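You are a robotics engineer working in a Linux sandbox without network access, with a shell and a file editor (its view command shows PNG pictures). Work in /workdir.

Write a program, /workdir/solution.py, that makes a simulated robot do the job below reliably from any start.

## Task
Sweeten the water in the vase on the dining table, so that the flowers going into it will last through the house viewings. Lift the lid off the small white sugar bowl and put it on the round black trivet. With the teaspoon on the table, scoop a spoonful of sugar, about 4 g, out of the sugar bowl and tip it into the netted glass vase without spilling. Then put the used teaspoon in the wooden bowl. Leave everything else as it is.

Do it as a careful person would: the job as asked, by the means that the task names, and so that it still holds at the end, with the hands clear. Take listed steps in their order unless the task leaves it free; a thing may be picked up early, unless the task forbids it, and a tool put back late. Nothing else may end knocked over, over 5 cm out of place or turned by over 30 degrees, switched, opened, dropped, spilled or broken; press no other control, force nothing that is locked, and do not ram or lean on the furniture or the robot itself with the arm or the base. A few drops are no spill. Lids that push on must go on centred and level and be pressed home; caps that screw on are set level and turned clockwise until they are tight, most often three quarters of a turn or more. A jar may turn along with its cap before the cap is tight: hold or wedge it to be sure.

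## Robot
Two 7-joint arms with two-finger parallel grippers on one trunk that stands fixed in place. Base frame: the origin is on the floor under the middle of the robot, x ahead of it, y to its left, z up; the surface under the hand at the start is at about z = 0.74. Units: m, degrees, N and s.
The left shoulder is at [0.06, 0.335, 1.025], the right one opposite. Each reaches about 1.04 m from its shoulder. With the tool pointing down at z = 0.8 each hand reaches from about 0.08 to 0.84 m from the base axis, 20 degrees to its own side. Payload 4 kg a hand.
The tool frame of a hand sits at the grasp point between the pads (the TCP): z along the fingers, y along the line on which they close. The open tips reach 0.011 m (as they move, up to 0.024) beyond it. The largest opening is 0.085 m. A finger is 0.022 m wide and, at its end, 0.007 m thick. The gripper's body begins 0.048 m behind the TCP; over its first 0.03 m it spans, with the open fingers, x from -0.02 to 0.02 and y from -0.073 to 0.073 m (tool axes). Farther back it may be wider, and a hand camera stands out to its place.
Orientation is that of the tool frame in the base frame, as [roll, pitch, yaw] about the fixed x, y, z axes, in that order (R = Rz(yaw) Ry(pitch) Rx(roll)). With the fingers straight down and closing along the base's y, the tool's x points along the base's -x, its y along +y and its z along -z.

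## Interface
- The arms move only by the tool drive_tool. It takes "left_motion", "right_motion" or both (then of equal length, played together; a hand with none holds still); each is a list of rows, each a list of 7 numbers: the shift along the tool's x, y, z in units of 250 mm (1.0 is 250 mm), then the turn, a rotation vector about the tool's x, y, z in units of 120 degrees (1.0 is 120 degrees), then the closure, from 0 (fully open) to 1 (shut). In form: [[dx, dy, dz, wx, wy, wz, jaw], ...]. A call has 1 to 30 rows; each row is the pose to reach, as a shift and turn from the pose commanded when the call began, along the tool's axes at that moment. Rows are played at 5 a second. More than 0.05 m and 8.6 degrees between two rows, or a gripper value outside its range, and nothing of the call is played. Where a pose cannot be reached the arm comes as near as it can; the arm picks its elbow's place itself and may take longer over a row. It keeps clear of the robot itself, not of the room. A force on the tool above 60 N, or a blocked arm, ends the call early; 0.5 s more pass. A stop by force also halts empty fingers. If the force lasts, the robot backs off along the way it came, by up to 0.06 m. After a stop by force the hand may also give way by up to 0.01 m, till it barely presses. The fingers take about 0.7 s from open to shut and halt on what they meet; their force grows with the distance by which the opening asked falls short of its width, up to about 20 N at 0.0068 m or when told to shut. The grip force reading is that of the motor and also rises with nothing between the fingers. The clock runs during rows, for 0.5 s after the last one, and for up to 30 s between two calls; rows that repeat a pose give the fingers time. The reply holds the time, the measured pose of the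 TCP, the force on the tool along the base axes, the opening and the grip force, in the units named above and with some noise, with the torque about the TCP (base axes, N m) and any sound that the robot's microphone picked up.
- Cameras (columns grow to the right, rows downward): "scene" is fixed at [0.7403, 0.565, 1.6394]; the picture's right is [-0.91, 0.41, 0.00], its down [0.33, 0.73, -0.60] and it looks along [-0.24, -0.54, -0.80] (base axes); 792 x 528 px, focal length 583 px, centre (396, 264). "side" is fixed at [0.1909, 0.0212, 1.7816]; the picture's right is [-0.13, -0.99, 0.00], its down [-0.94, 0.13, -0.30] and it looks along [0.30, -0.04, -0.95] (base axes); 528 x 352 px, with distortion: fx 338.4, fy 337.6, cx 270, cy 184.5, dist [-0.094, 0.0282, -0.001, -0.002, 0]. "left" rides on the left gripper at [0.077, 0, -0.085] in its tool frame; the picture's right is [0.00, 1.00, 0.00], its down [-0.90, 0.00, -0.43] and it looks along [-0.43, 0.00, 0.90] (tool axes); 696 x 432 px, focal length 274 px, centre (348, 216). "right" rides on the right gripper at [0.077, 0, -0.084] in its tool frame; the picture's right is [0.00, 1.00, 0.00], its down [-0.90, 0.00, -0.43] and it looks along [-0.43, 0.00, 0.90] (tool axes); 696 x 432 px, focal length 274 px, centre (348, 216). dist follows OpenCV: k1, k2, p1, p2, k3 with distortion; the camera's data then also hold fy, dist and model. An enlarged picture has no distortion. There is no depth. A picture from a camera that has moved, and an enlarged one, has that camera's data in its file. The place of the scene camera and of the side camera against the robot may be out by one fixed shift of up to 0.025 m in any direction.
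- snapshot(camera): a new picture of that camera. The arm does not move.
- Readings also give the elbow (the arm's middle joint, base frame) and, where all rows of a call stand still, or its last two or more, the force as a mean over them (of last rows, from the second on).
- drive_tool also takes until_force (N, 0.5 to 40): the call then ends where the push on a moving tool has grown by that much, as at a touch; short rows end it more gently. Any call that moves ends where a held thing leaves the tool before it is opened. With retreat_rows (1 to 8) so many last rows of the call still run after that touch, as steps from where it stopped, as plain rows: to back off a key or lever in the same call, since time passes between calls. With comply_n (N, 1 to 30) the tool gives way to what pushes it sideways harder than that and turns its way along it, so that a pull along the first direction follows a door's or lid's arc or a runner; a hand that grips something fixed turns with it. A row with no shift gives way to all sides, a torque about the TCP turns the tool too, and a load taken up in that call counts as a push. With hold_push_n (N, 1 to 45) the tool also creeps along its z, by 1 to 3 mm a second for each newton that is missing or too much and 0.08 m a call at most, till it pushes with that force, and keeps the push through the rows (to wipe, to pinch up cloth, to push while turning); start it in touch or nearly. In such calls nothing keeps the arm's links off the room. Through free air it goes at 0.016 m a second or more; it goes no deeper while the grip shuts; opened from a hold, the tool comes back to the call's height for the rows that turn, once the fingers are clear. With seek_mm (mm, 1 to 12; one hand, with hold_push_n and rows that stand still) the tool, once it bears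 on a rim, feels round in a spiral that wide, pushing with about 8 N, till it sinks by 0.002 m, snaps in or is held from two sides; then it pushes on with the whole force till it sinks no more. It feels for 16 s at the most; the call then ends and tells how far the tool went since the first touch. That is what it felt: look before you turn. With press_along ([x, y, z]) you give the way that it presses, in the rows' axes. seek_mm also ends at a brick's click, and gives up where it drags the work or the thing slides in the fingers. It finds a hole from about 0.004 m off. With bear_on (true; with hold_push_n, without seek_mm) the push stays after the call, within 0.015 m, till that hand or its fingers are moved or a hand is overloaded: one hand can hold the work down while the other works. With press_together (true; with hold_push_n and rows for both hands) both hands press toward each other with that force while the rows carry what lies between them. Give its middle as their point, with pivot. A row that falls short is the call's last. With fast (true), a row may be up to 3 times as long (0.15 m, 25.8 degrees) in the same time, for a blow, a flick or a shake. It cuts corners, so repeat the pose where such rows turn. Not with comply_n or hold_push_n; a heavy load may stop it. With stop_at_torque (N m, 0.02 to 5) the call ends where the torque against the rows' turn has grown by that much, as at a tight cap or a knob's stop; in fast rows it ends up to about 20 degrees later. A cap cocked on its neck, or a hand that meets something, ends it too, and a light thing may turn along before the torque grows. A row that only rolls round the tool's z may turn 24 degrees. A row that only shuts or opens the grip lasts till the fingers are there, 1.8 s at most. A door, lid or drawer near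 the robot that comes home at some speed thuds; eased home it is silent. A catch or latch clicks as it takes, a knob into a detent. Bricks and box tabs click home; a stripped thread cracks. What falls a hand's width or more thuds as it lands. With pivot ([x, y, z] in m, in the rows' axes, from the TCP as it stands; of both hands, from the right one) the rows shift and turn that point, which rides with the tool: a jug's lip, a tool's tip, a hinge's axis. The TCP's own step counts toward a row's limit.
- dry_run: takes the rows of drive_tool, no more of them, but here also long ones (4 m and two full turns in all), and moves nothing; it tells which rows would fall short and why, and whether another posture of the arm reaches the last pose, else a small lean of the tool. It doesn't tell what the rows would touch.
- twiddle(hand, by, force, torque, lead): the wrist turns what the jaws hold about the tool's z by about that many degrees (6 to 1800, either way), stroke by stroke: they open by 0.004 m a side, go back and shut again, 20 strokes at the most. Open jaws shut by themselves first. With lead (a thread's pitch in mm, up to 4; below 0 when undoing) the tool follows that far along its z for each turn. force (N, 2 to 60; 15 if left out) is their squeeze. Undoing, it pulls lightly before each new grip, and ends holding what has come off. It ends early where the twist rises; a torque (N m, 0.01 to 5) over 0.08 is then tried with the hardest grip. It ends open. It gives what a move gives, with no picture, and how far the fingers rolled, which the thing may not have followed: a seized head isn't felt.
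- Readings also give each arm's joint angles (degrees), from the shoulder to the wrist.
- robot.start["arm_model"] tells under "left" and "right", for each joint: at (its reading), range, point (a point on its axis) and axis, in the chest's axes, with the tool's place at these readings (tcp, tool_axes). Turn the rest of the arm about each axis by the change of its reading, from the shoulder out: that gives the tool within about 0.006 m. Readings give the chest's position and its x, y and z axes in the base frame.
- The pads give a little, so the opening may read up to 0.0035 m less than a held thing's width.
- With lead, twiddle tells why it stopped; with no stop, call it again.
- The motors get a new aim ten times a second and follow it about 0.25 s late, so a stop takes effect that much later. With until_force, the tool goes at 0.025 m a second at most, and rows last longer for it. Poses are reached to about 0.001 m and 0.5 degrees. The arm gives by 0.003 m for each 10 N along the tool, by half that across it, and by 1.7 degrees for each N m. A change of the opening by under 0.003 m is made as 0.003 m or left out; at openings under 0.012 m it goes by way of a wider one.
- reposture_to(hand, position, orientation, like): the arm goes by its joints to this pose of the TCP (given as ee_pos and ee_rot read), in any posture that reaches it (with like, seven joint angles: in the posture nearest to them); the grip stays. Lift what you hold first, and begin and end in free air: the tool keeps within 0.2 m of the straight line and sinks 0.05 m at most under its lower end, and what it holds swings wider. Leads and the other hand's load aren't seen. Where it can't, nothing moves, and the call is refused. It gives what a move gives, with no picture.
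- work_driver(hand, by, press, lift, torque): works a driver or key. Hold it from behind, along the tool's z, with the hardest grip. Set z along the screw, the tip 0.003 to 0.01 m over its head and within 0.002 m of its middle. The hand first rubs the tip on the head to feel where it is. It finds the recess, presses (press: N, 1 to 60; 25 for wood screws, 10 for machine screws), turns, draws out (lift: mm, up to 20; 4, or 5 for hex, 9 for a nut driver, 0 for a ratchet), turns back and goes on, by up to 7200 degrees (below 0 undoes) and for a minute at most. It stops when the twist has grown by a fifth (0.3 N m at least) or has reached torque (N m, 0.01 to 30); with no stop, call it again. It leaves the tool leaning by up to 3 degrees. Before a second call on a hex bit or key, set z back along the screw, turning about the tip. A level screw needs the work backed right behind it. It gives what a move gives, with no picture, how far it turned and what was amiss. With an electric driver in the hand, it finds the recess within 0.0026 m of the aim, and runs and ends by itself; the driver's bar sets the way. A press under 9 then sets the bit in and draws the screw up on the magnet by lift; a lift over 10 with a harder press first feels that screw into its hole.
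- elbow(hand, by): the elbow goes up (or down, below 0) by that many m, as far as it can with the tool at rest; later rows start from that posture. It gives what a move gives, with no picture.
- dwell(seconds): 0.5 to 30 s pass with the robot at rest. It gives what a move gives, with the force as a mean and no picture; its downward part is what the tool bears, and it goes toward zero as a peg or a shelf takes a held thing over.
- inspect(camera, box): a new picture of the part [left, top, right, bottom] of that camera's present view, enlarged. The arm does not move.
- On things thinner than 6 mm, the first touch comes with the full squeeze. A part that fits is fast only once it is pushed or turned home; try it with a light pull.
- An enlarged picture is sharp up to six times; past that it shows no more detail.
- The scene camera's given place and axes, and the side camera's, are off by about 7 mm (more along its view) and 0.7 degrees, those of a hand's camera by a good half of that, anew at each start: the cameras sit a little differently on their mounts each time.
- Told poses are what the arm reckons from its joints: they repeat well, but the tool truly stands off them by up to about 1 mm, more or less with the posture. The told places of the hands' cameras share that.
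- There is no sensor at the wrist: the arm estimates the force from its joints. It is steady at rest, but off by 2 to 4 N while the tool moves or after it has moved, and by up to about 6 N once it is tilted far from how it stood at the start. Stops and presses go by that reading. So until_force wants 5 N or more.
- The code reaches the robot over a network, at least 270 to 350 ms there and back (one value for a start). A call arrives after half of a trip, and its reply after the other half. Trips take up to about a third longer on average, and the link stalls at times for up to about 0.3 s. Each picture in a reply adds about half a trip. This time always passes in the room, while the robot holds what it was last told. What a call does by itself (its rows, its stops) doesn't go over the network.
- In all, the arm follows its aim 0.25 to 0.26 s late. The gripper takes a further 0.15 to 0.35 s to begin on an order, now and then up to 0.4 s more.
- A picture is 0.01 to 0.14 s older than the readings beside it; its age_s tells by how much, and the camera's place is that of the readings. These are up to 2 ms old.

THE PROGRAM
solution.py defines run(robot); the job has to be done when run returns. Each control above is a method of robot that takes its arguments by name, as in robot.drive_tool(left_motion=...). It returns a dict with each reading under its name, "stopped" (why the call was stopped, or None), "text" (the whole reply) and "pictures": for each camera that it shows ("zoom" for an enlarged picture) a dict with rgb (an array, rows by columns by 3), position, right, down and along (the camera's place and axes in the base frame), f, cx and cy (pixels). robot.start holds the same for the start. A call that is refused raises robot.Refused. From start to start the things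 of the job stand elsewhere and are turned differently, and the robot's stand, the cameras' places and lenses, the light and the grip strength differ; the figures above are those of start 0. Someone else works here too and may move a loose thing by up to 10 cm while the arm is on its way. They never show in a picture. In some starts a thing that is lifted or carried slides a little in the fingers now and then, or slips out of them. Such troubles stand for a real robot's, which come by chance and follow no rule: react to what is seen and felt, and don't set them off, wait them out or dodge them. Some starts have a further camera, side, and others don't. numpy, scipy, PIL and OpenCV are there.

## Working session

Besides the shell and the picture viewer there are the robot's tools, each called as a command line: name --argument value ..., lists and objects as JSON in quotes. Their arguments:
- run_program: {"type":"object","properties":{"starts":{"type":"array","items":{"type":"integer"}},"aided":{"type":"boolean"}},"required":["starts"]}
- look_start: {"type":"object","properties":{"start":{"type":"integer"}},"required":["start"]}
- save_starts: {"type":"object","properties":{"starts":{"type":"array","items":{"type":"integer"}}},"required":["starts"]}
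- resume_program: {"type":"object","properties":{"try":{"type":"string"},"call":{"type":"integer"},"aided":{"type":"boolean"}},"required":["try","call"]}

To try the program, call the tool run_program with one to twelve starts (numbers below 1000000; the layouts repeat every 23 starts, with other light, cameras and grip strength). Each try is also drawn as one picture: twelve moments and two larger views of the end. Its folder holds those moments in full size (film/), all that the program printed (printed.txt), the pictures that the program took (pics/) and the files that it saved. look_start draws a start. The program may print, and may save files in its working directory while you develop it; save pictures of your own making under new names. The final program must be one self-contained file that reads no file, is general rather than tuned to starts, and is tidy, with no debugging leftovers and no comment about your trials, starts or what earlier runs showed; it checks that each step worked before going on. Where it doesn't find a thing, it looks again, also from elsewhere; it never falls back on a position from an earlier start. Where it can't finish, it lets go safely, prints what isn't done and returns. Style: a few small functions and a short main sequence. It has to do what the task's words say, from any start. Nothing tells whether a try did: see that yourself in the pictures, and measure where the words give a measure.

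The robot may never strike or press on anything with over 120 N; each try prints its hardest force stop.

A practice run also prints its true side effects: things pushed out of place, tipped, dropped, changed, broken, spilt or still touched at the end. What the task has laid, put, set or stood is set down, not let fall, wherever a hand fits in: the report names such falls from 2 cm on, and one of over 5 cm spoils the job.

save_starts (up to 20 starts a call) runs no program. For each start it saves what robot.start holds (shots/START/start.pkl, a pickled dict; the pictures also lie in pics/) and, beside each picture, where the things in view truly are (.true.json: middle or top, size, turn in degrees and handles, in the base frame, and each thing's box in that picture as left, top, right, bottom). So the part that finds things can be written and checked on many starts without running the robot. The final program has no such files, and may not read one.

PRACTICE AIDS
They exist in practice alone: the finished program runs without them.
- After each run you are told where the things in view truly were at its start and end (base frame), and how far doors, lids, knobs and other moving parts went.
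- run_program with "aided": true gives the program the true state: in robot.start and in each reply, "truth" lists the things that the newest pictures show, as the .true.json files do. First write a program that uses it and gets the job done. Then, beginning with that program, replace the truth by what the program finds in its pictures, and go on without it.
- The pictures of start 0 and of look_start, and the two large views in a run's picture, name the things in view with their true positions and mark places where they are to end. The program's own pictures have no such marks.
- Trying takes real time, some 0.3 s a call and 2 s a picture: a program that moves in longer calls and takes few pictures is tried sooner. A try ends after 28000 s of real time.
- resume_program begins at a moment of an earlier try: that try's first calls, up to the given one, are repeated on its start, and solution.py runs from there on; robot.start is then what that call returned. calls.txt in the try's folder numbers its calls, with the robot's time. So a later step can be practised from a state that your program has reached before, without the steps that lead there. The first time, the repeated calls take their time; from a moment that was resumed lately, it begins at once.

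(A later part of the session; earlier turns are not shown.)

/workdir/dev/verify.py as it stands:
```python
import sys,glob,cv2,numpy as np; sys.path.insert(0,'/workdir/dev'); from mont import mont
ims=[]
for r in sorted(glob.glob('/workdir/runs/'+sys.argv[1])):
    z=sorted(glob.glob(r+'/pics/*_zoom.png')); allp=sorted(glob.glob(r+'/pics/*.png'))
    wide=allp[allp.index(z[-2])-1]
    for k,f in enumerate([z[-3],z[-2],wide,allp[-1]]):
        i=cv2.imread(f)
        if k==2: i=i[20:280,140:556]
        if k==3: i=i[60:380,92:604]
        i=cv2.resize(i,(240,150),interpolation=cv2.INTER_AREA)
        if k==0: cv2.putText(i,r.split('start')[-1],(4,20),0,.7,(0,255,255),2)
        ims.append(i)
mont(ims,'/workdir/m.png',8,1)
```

View /workdir/m.png

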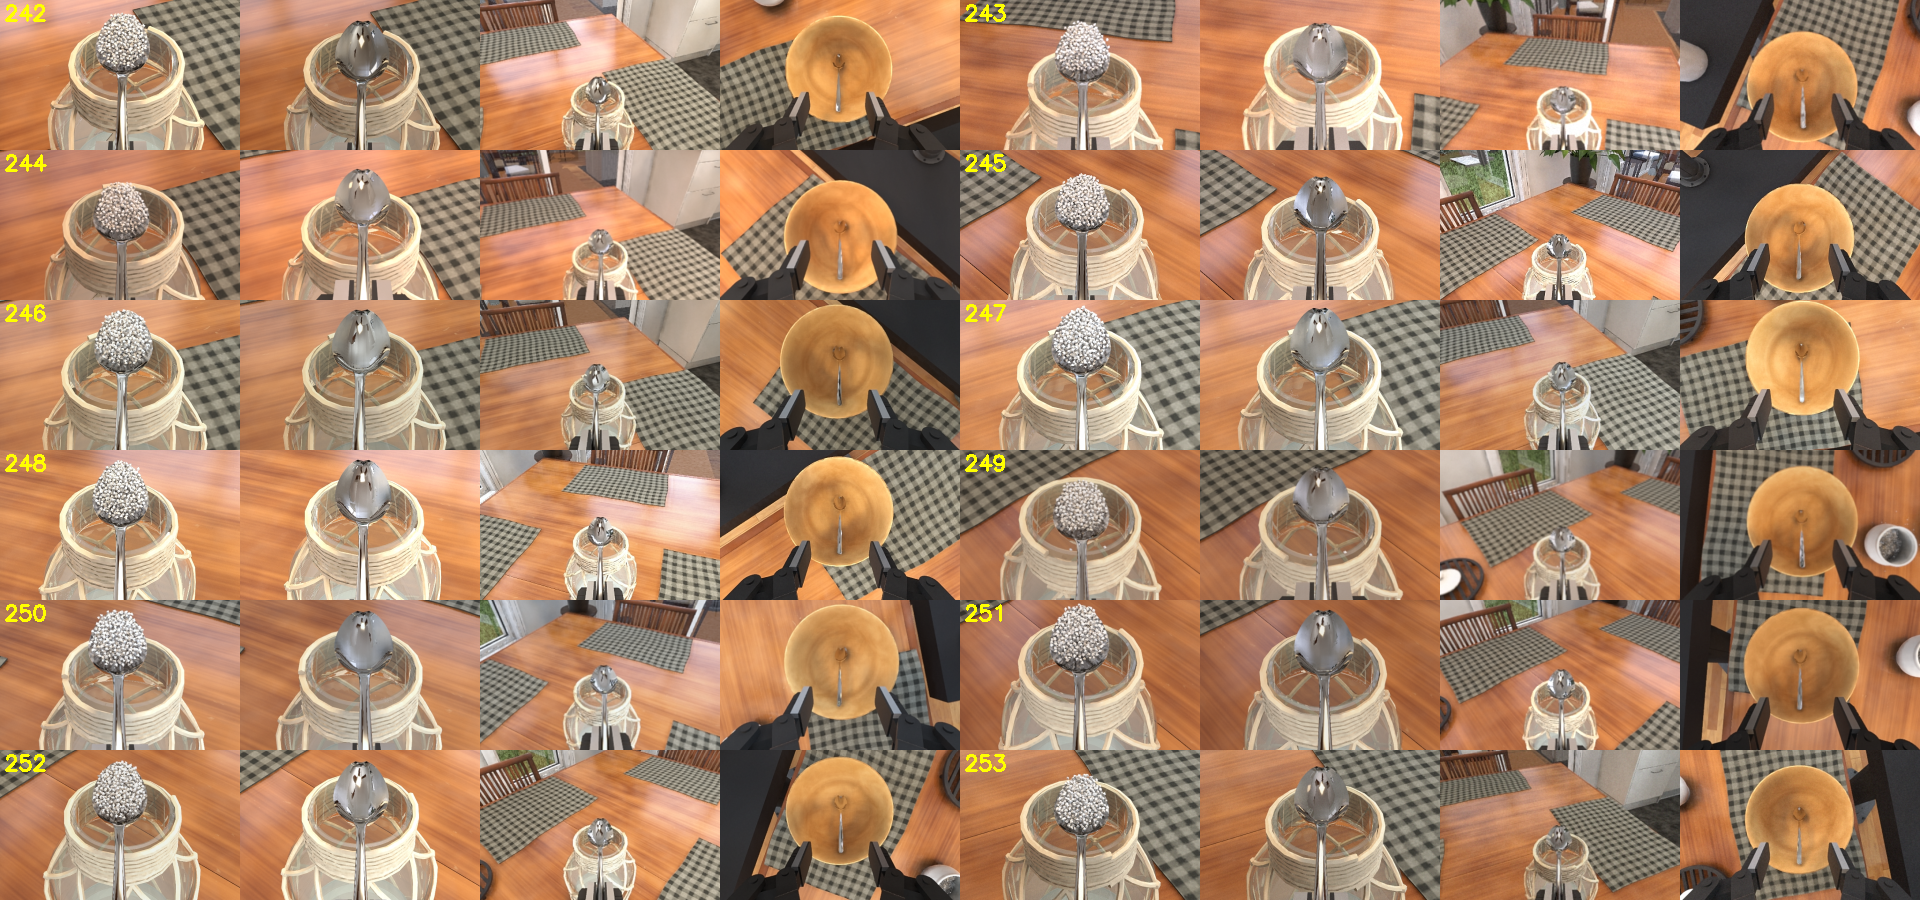

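run_program --starts '[254,255,256,257,258,259,260,261,262,263,264]'

```text
start 254: the program ran to its end; ended at 443 s after 151 calls; force stops 0; side effects: none; picture: runs/065_start254/film.png
truly, at the start (base frame, m): sugar bowl lid middle [0.63, -0.05, 0.816], turned -90.0 degrees; trivet middle [0.62, 0.22, 0.749], turned -90.0 degrees; teaspoon middle [0.486, -0.387, 0.747], turned 20.0 degrees; sugar bowl middle [0.63, -0.05, 0.772], turned -90.0 degrees; netted glass vase middle [0.785, -0.055, 0.839], turned 6.0 degrees; wooden bowl middle [0.4, -0.116, 0.798], turned 70.0 degrees; checked place mat middle [0.361, 0.034, 0.741], its own corners [[0.213, 0.261, 0.742], [0.214, -0.181, 0.742], [0.506, -0.188, 0.742], [0.505, 0.254, 0.742]], 100% lying open
truly, at the end (base frame, m): sugar bowl lid middle [0.621, 0.22, 0.776], turned -47.0 degrees; trivet middle [0.62, 0.22, 0.749], turned -90.0 degrees; teaspoon middle [0.406, -0.13, 0.79], turned 117.0 degrees; sugar bowl middle [0.63, -0.05, 0.772], turned -90.0 degrees; netted glass vase middle [0.785, -0.055, 0.839], turned 6.0 degrees; wooden bowl middle [0.4, -0.116, 0.798], turned 70.0 degrees
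Trouble: the spoon slipped out
Trouble: the fingers missed the spoon

start 255: the program ran to its end; ended at 257 s after 91 calls; force stops 0; side effects: none; picture: runs/065_start255/film.png
truly, at the start (base frame, m): sugar bowl lid middle [0.63, -0.05, 0.816], turned -90.0 degrees; trivet middle [0.62, 0.22, 0.749], turned -90.0 degrees; teaspoon middle [0.373, -0.421, 0.747], turned -110.0 degrees; sugar bowl middle [0.63, -0.05, 0.772], turned -90.0 degrees; netted glass vase middle [0.894, -0.101, 0.839], turned 21.0 degrees; wooden bowl middle [0.331, 0.044, 0.798], turned 141.0 degrees; checked place mat middle [0.361, 0.034, 0.741], its own corners [[0.213, 0.261, 0.742], [0.214, -0.181, 0.742], [0.506, -0.188, 0.742], [0.505, 0.254, 0.742]], 100% lying open
truly, at the end (base frame, m): sugar bowl lid middle [0.62, 0.221, 0.776], turned -57.0 degrees; trivet middle [0.62, 0.22, 0.749], turned -90.0 degrees; teaspoon middle [0.338, 0.03, 0.79], turned 115.0 degrees; sugar bowl middle [0.63, -0.05, 0.772], turned -90.0 degrees; netted glass vase middle [0.894, -0.101, 0.839], turned 21.0 degrees; wooden bowl middle [0.331, 0.044, 0.798], turned 141.0 degrees

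start 256: the program ran to its end; ended at 669 s after 219 calls; force stops 0; side effects: none; picture: runs/065_start256/film.png
truly, at the start (base frame, m): sugar bowl lid middle [0.63, -0.05, 0.816], turned -90.0 degrees; trivet middle [0.62, 0.22, 0.749], turned -90.0 degrees; teaspoon middle [0.542, -0.159, 0.747], turned -99.0 degrees; sugar bowl middle [0.63, -0.05, 0.772], turned -90.0 degrees; netted glass vase middle [0.872, -0.061, 0.839], turned -155.0 degrees; wooden bowl middle [0.374, -0.023, 0.798], turned 94.0 degrees; checked place mat middle [0.361, 0.034, 0.741], its own corners [[0.213, 0.261, 0.742], [0.214, -0.181, 0.742], [0.506, -0.188, 0.742], [0.505, 0.254, 0.742]], 100% lying open; salt shaker middle [0.45, 0.4, 0.784], turned -90.0 degrees
truly, at the end (base frame, m): sugar bowl lid middle [0.62, 0.22, 0.776], turned -57.0 degrees; trivet middle [0.62, 0.22, 0.749], turned -90.0 degrees; teaspoon middle [0.383, -0.036, 0.789], turned 119.0 degrees; sugar bowl middle [0.63, -0.05, 0.772], turned -90.0 degrees; netted glass vase middle [0.872, -0.061, 0.839], turned -155.0 degrees; wooden bowl middle [0.374, -0.023, 0.798], turned 94.0 degrees
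Trouble: the spoon slipped out
Trouble: the fingers missed the spoon
Trouble: the spoon slipped out
Trouble: the spoon slipped out

start 257: the program ran to its end; ended at 265 s after 94 calls; force stops 0; side effects: none; picture: runs/065_start257/film.png
truly, at the start (base frame, m): sugar bowl lid middle [0.63, -0.25, 0.816], turned -90.0 degrees; trivet middle [0.62, 0.02, 0.749], turned -90.0 degrees; teaspoon middle [0.658, -0.596, 0.747], turned 122.0 degrees; sugar bowl middle [0.63, -0.25, 0.772], turned -90.0 degrees; netted glass vase middle [1.034, -0.275, 0.839], turned 45.0 degrees; wooden bowl middle [0.336, -0.16, 0.798], turned -113.0 degrees; salt shaker middle [0.45, 0.2, 0.784], turned -90.0 degrees; checked place mat middle [0.361, -0.166, 0.741], its own corners [[0.212, 0.061, 0.742], [0.214, -0.381, 0.742], [0.506, -0.388, 0.742], [0.505, 0.054, 0.742]], 100% lying open
truly, at the end (base frame, m): sugar bowl lid middle [0.625, 0.027, 0.776], turned -66.0 degrees; trivet middle [0.62, 0.02, 0.749], turned -90.0 degrees; teaspoon middle [0.326, -0.141, 0.795], turned -66.0 degrees; sugar bowl middle [0.63, -0.25, 0.772], turned -90.0 degrees; netted glass vase middle [1.034, -0.275, 0.839], turned 45.0 degrees; wooden bowl middle [0.336, -0.16, 0.798], turned -113.0 degrees

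start 258: the program ran to its end; ended at 253 s after 90 calls; force stops 0; side effects: none; picture: runs/065_start258/film.png
truly, at the start (base frame, m): sugar bowl lid middle [0.68, -0.1, 0.816], turned -90.0 degrees; trivet middle [0.67, 0.17, 0.749], turned -90.0 degrees; teaspoon middle [0.456, -0.466, 0.747], turned 60.0 degrees; sugar bowl middle [0.68, -0.1, 0.772], turned -90.0 degrees; netted glass vase middle [0.923, -0.112, 0.839], turned 59.0 degrees; wooden bowl middle [0.444, -0.213, 0.798], turned 136.0 degrees; checked place mat middle [0.411, -0.016, 0.741], its own corners [[0.263, 0.211, 0.742], [0.264, -0.231, 0.742], [0.556, -0.238, 0.742], [0.555, 0.204, 0.742]], 100% lying open; salt shaker middle [0.5, 0.35, 0.784], turned -90.0 degrees
truly, at the end (base frame, m): sugar bowl lid middle [0.67, 0.17, 0.776], turned -69.0 degrees; trivet middle [0.67, 0.17, 0.749], turned -90.0 degrees; teaspoon middle [0.433, -0.195, 0.796], turned -62.0 degrees; sugar bowl middle [0.68, -0.1, 0.772], turned -90.0 degrees; netted glass vase middle [0.923, -0.112, 0.839], turned 59.0 degrees; wooden bowl middle [0.444, -0.213, 0.798], turned 136.0 degrees

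start 259: the program ran to its end; ended at 257 s after 91 calls; force stops 0; side effects: none; picture: runs/065_start259/film.png
truly, at the start (base frame, m): sugar bowl lid middle [0.73, 0.05, 0.816], turned -90.0 degrees; trivet middle [0.72, 0.32, 0.749], turned -90.0 degrees; teaspoon middle [0.472, -0.302, 0.747], turned -64.0 degrees; sugar bowl middle [0.73, 0.05, 0.772], turned -90.0 degrees; netted glass vase middle [0.896, 0.054, 0.839], turned -44.0 degrees; wooden bowl middle [0.441, -0.064, 0.798], turned -47.0 degrees; checked place mat middle [0.461, 0.134, 0.741], its own corners [[0.313, 0.361, 0.742], [0.314, -0.081, 0.742], [0.606, -0.088, 0.742], [0.605, 0.354, 0.742]], 100% lying open
truly, at the end (base frame, m): sugar bowl lid middle [0.72, 0.318, 0.776], turned -69.0 degrees; trivet middle [0.72, 0.32, 0.749], turned -90.0 degrees; teaspoon middle [0.427, -0.056, 0.79], turned -21.0 degrees; sugar bowl middle [0.73, 0.05, 0.772], turned -90.0 degrees; netted glass vase middle [0.896, 0.054, 0.839], turned -44.0 degrees; wooden bowl middle [0.441, -0.064, 0.798], turned -47.0 degrees

start 260: the program ran to its end; ended at 385 s after 129 calls; force stops 0; side effects: none; picture: runs/065_start260/film.png
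truly, at the start (base frame, m): sugar bowl lid middle [0.63, -0.05, 0.816], turned -90.0 degrees; trivet middle [0.62, 0.22, 0.749], turned -90.0 degrees; teaspoon middle [0.555, -0.433, 0.747], turned -156.0 degrees; sugar bowl middle [0.63, -0.05, 0.772], turned -90.0 degrees; netted glass vase middle [0.86, -0.076, 0.839], turned -118.0 degrees; wooden bowl middle [0.33, 0.084, 0.798], turned -178.0 degrees; checked place mat middle [0.361, 0.034, 0.741], its own corners [[0.213, 0.261, 0.742], [0.214, -0.181, 0.742], [0.506, -0.188, 0.742], [0.505, 0.254, 0.742]], 100% lying open; salt shaker middle [0.45, 0.4, 0.784], turned -90.0 degrees
truly, at the end (base frame, m): sugar bowl lid middle [0.62, 0.22, 0.776], turned -55.0 degrees; trivet middle [0.62, 0.22, 0.749], turned -90.0 degrees; teaspoon middle [0.333, 0.068, 0.789], turned 104.0 degrees; sugar bowl middle [0.63, -0.05, 0.772], turned -90.0 degrees; netted glass vase middle [0.86, -0.076, 0.839], turned -118.0 degrees; wooden bowl middle [0.33, 0.084, 0.798], turned -178.0 degrees
Trouble: the spoon slipped out

start 261: the program ran to its end; ended at 269 s after 93 calls; force stops 0; side effects: none; picture: runs/065_start261/film.png
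truly, at the start (base frame, m): sugar bowl lid middle [0.63, 0.0, 0.816], turned -90.0 degrees; trivet middle [0.62, 0.27, 0.749], turned -90.0 degrees; teaspoon middle [0.67, -0.201, 0.747], turned -101.0 degrees; sugar bowl middle [0.63, 0.0, 0.772], turned -90.0 degrees; netted glass vase middle [0.859, -0.049, 0.839], turned -13.0 degrees; wooden bowl middle [0.311, -0.117, 0.799], turned 6.0 degrees; checked place mat middle [0.361, 0.084, 0.741], its own corners [[0.213, 0.311, 0.742], [0.214, -0.131, 0.742], [0.506, -0.138, 0.742], [0.505, 0.304, 0.742]], 100% lying open; salt shaker middle [0.45, 0.45, 0.784], turned -90.0 degrees
truly, at the end (base frame, m): sugar bowl lid middle [0.62, 0.27, 0.776], turned -46.0 degrees; trivet middle [0.62, 0.27, 0.749], turned -90.0 degrees; teaspoon middle [0.298, -0.098, 0.797], turned -58.0 degrees; sugar bowl middle [0.63, 0.0, 0.772], turned -90.0 degrees; netted glass vase middle [0.859, -0.049, 0.839], turned -13.0 degrees; wooden bowl middle [0.311, -0.117, 0.799], turned 6.0 degrees

start 262: the program ran to its end; ended at 257 s after 95 calls; force stops 0; side effects: none; picture: runs/065_start262/film.png
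truly, at the start (base frame, m): sugar bowl lid middle [0.63, -0.1, 0.816], turned -90.0 degrees; trivet middle [0.62, 0.17, 0.749], turned -90.0 degrees; teaspoon middle [0.493, -0.299, 0.747], turned -174.0 degrees; sugar bowl middle [0.63, -0.1, 0.772], turned -90.0 degrees; netted glass vase middle [0.826, -0.163, 0.839], turned 89.0 degrees; wooden bowl middle [0.329, -0.042, 0.798], turned 10.0 degrees; checked place mat middle [0.361, -0.016, 0.741], its own corners [[0.213, 0.211, 0.742], [0.214, -0.231, 0.742], [0.506, -0.238, 0.742], [0.505, 0.204, 0.742]], 100% lying open
truly, at the end (base frame, m): sugar bowl lid middle [0.619, 0.17, 0.776], turned -68.0 degrees; trivet middle [0.62, 0.17, 0.749], turned -90.0 degrees; teaspoon middle [0.341, -0.053, 0.789], turned 139.0 degrees; sugar bowl middle [0.63, -0.1, 0.772], turned -90.0 degrees; netted glass vase middle [0.826, -0.163, 0.839], turned 89.0 degrees; wooden bowl middle [0.329, -0.042, 0.798], turned 10.0 degrees

start 263: the program ran to its end; ended at 259 s after 91 calls; force stops 0; side effects: none; picture: runs/065_start263/film.png
truly, at the start (base frame, m): sugar bowl lid middle [0.68, -0.1, 0.816], turned -90.0 degrees; trivet middle [0.67, 0.17, 0.749], turned -90.0 degrees; teaspoon middle [0.682, -0.443, 0.747], turned 11.0 degrees; sugar bowl middle [0.68, -0.1, 0.772], turned -90.0 degrees; netted glass vase middle [0.951, -0.132, 0.839], turned -44.0 degrees; wooden bowl middle [0.419, -0.175, 0.798], turned 177.0 degrees; salt shaker middle [0.5, 0.35, 0.784], turned -90.0 degrees; checked place mat middle [0.411, -0.016, 0.741], its own corners [[0.263, 0.211, 0.742], [0.264, -0.231, 0.742], [0.556, -0.238, 0.742], [0.555, 0.204, 0.742]], 100% lying open
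truly, at the end (base frame, m): sugar bowl lid middle [0.67, 0.17, 0.776], turned -70.0 degrees; trivet middle [0.67, 0.17, 0.749], turned -90.0 degrees; teaspoon middle [0.412, -0.161, 0.791], turned -65.0 degrees; sugar bowl middle [0.68, -0.1, 0.772], turned -90.0 degrees; netted glass vase middle [0.951, -0.132, 0.839], turned -44.0 degrees; wooden bowl middle [0.419, -0.175, 0.798], turned 177.0 degrees

start 264: the program ran to its end; ended at 350 s after 123 calls; force stops 0; side effects: none; picture: runs/065_start264/film.png
truly, at the start (base frame, m): sugar bowl lid middle [0.63, -0.25, 0.816], turned -90.0 degrees; trivet middle [0.62, 0.02, 0.749], turned -90.0 degrees; teaspoon middle [0.624, -0.418, 0.747], turned -11.0 degrees; sugar bowl middle [0.63, -0.25, 0.772], turned -90.0 degrees; netted glass vase middle [1.031, -0.27, 0.839], turned 44.0 degrees; wooden bowl middle [0.341, -0.113, 0.798], turned -71.0 degrees; salt shaker middle [0.45, 0.2, 0.784], turned -90.0 degrees; checked place mat middle [0.361, -0.166, 0.741], its own corners [[0.212, 0.061, 0.742], [0.214, -0.381, 0.742], [0.506, -0.388, 0.742], [0.505, 0.054, 0.742]], 100% lying open
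truly, at the end (base frame, m): sugar bowl lid middle [0.621, 0.019, 0.776], turned -66.0 degrees; trivet middle [0.62, 0.02, 0.749], turned -90.0 degrees; teaspoon middle [0.351, -0.125, 0.789], turned 136.0 degrees; sugar bowl middle [0.63, -0.25, 0.772], turned -90.0 degrees; netted glass vase middle [1.031, -0.27, 0.839], turned 44.0 degrees; wooden bowl middle [0.341, -0.113, 0.798], turned -71.0 degrees
Trouble: the spoon slipped out
```

```bash
cd /workdir; python3 - <<'E'
import cv2,glob,numpy as np
z=sorted(glob.glob('runs/064_start249/pics/*_zoom.png'))
cv2.imwrite('specks.png',np.hstack([cv2.resize(cv2.imread(f),(768,480)) for f in z[-3:-1]]))
E
```

```text
(no output)
```

View /workdir/specks.png

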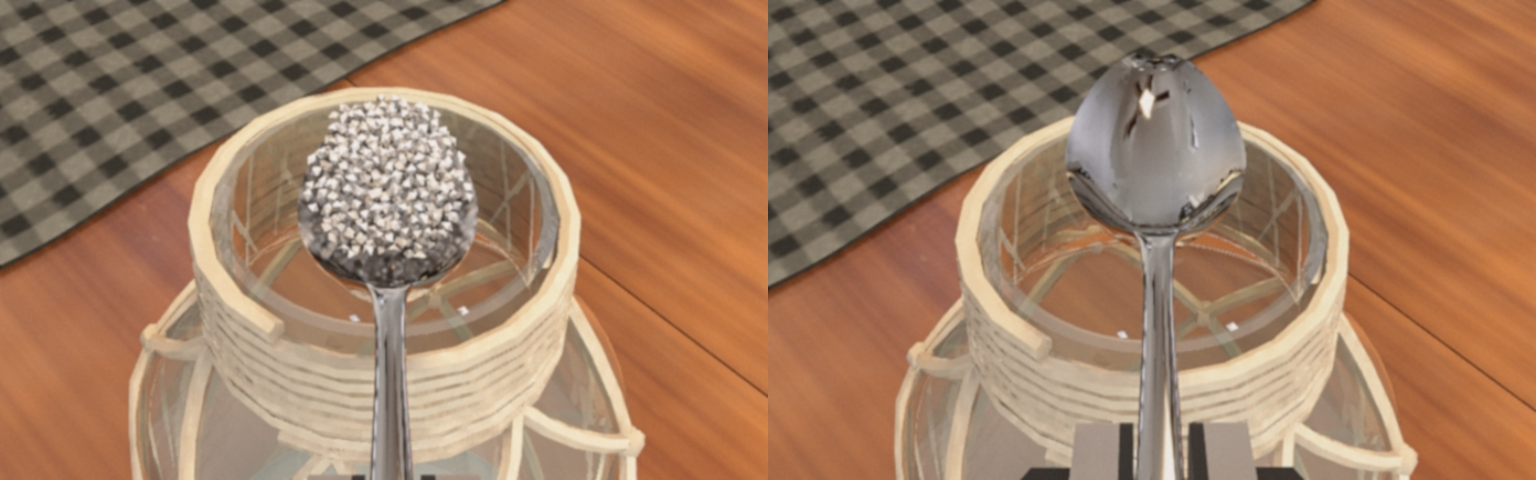

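```bash
cd /workdir; rm -f m.png; python3 dev/verify.py '065_*' && ls -l m.png; cat runs/06[45]_*/printed.txt | sort | uniq -c; grep -l Trouble runs/06[45]_*/printed.txt; for r in runs/06[45]_*; do cmp -s $r/solution.py solution.py || echo "differs: $r"; done; grep -n "#" solution.py | grep -i "run \|start [0-9]\|trial\|test\|debug"; grep -n "print(\|open(\|import " solution.py
```

```text
-rw-r--r-- 1 agent agent 2976038 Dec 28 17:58 m.png
      4 Trouble: the fingers missed the spoon
      1 Trouble: the spoon lay upside down and had to be turned over
     10 Trouble: the spoon slipped out
runs/064_start243/printed.txt
runs/064_start249/printed.txt
runs/064_start253/printed.txt
runs/065_start254/printed.txt
runs/065_start256/printed.txt
runs/065_start260/printed.txt
runs/065_start264/printed.txt
3:from collections import namedtuple
4:from functools import partial
5:from itertools import permutations
7:import cv2
8:import numpy as np
9:from numpy.linalg import inv, norm, solve
10:from scipy.ndimage import map_coordinates
11:from scipy.optimize import differential_evolution, least_squares
12:from scipy.spatial.transform import Rotation
744:        print("Not certain: that all of the sugar went into the vase; no more is added")
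790:        print("Trouble:", trouble)
809:    print("Not done:", "; ".join(what for _, what in jobs))
```

View /workdir/m.png

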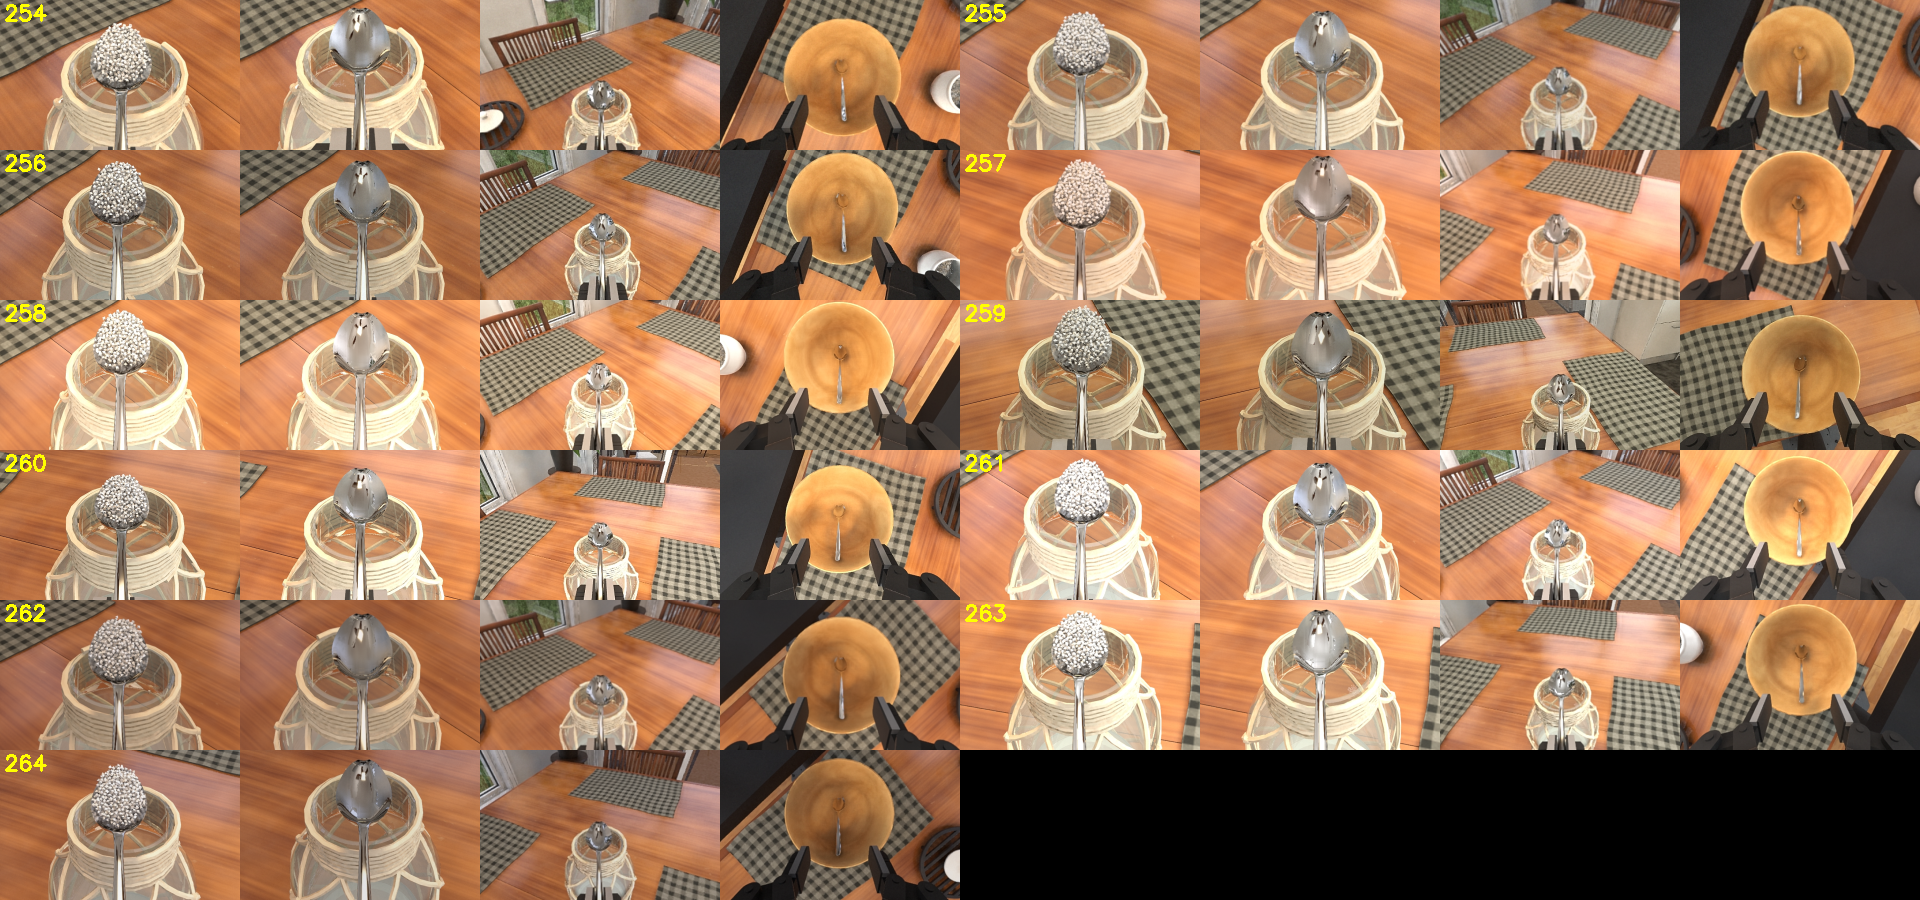

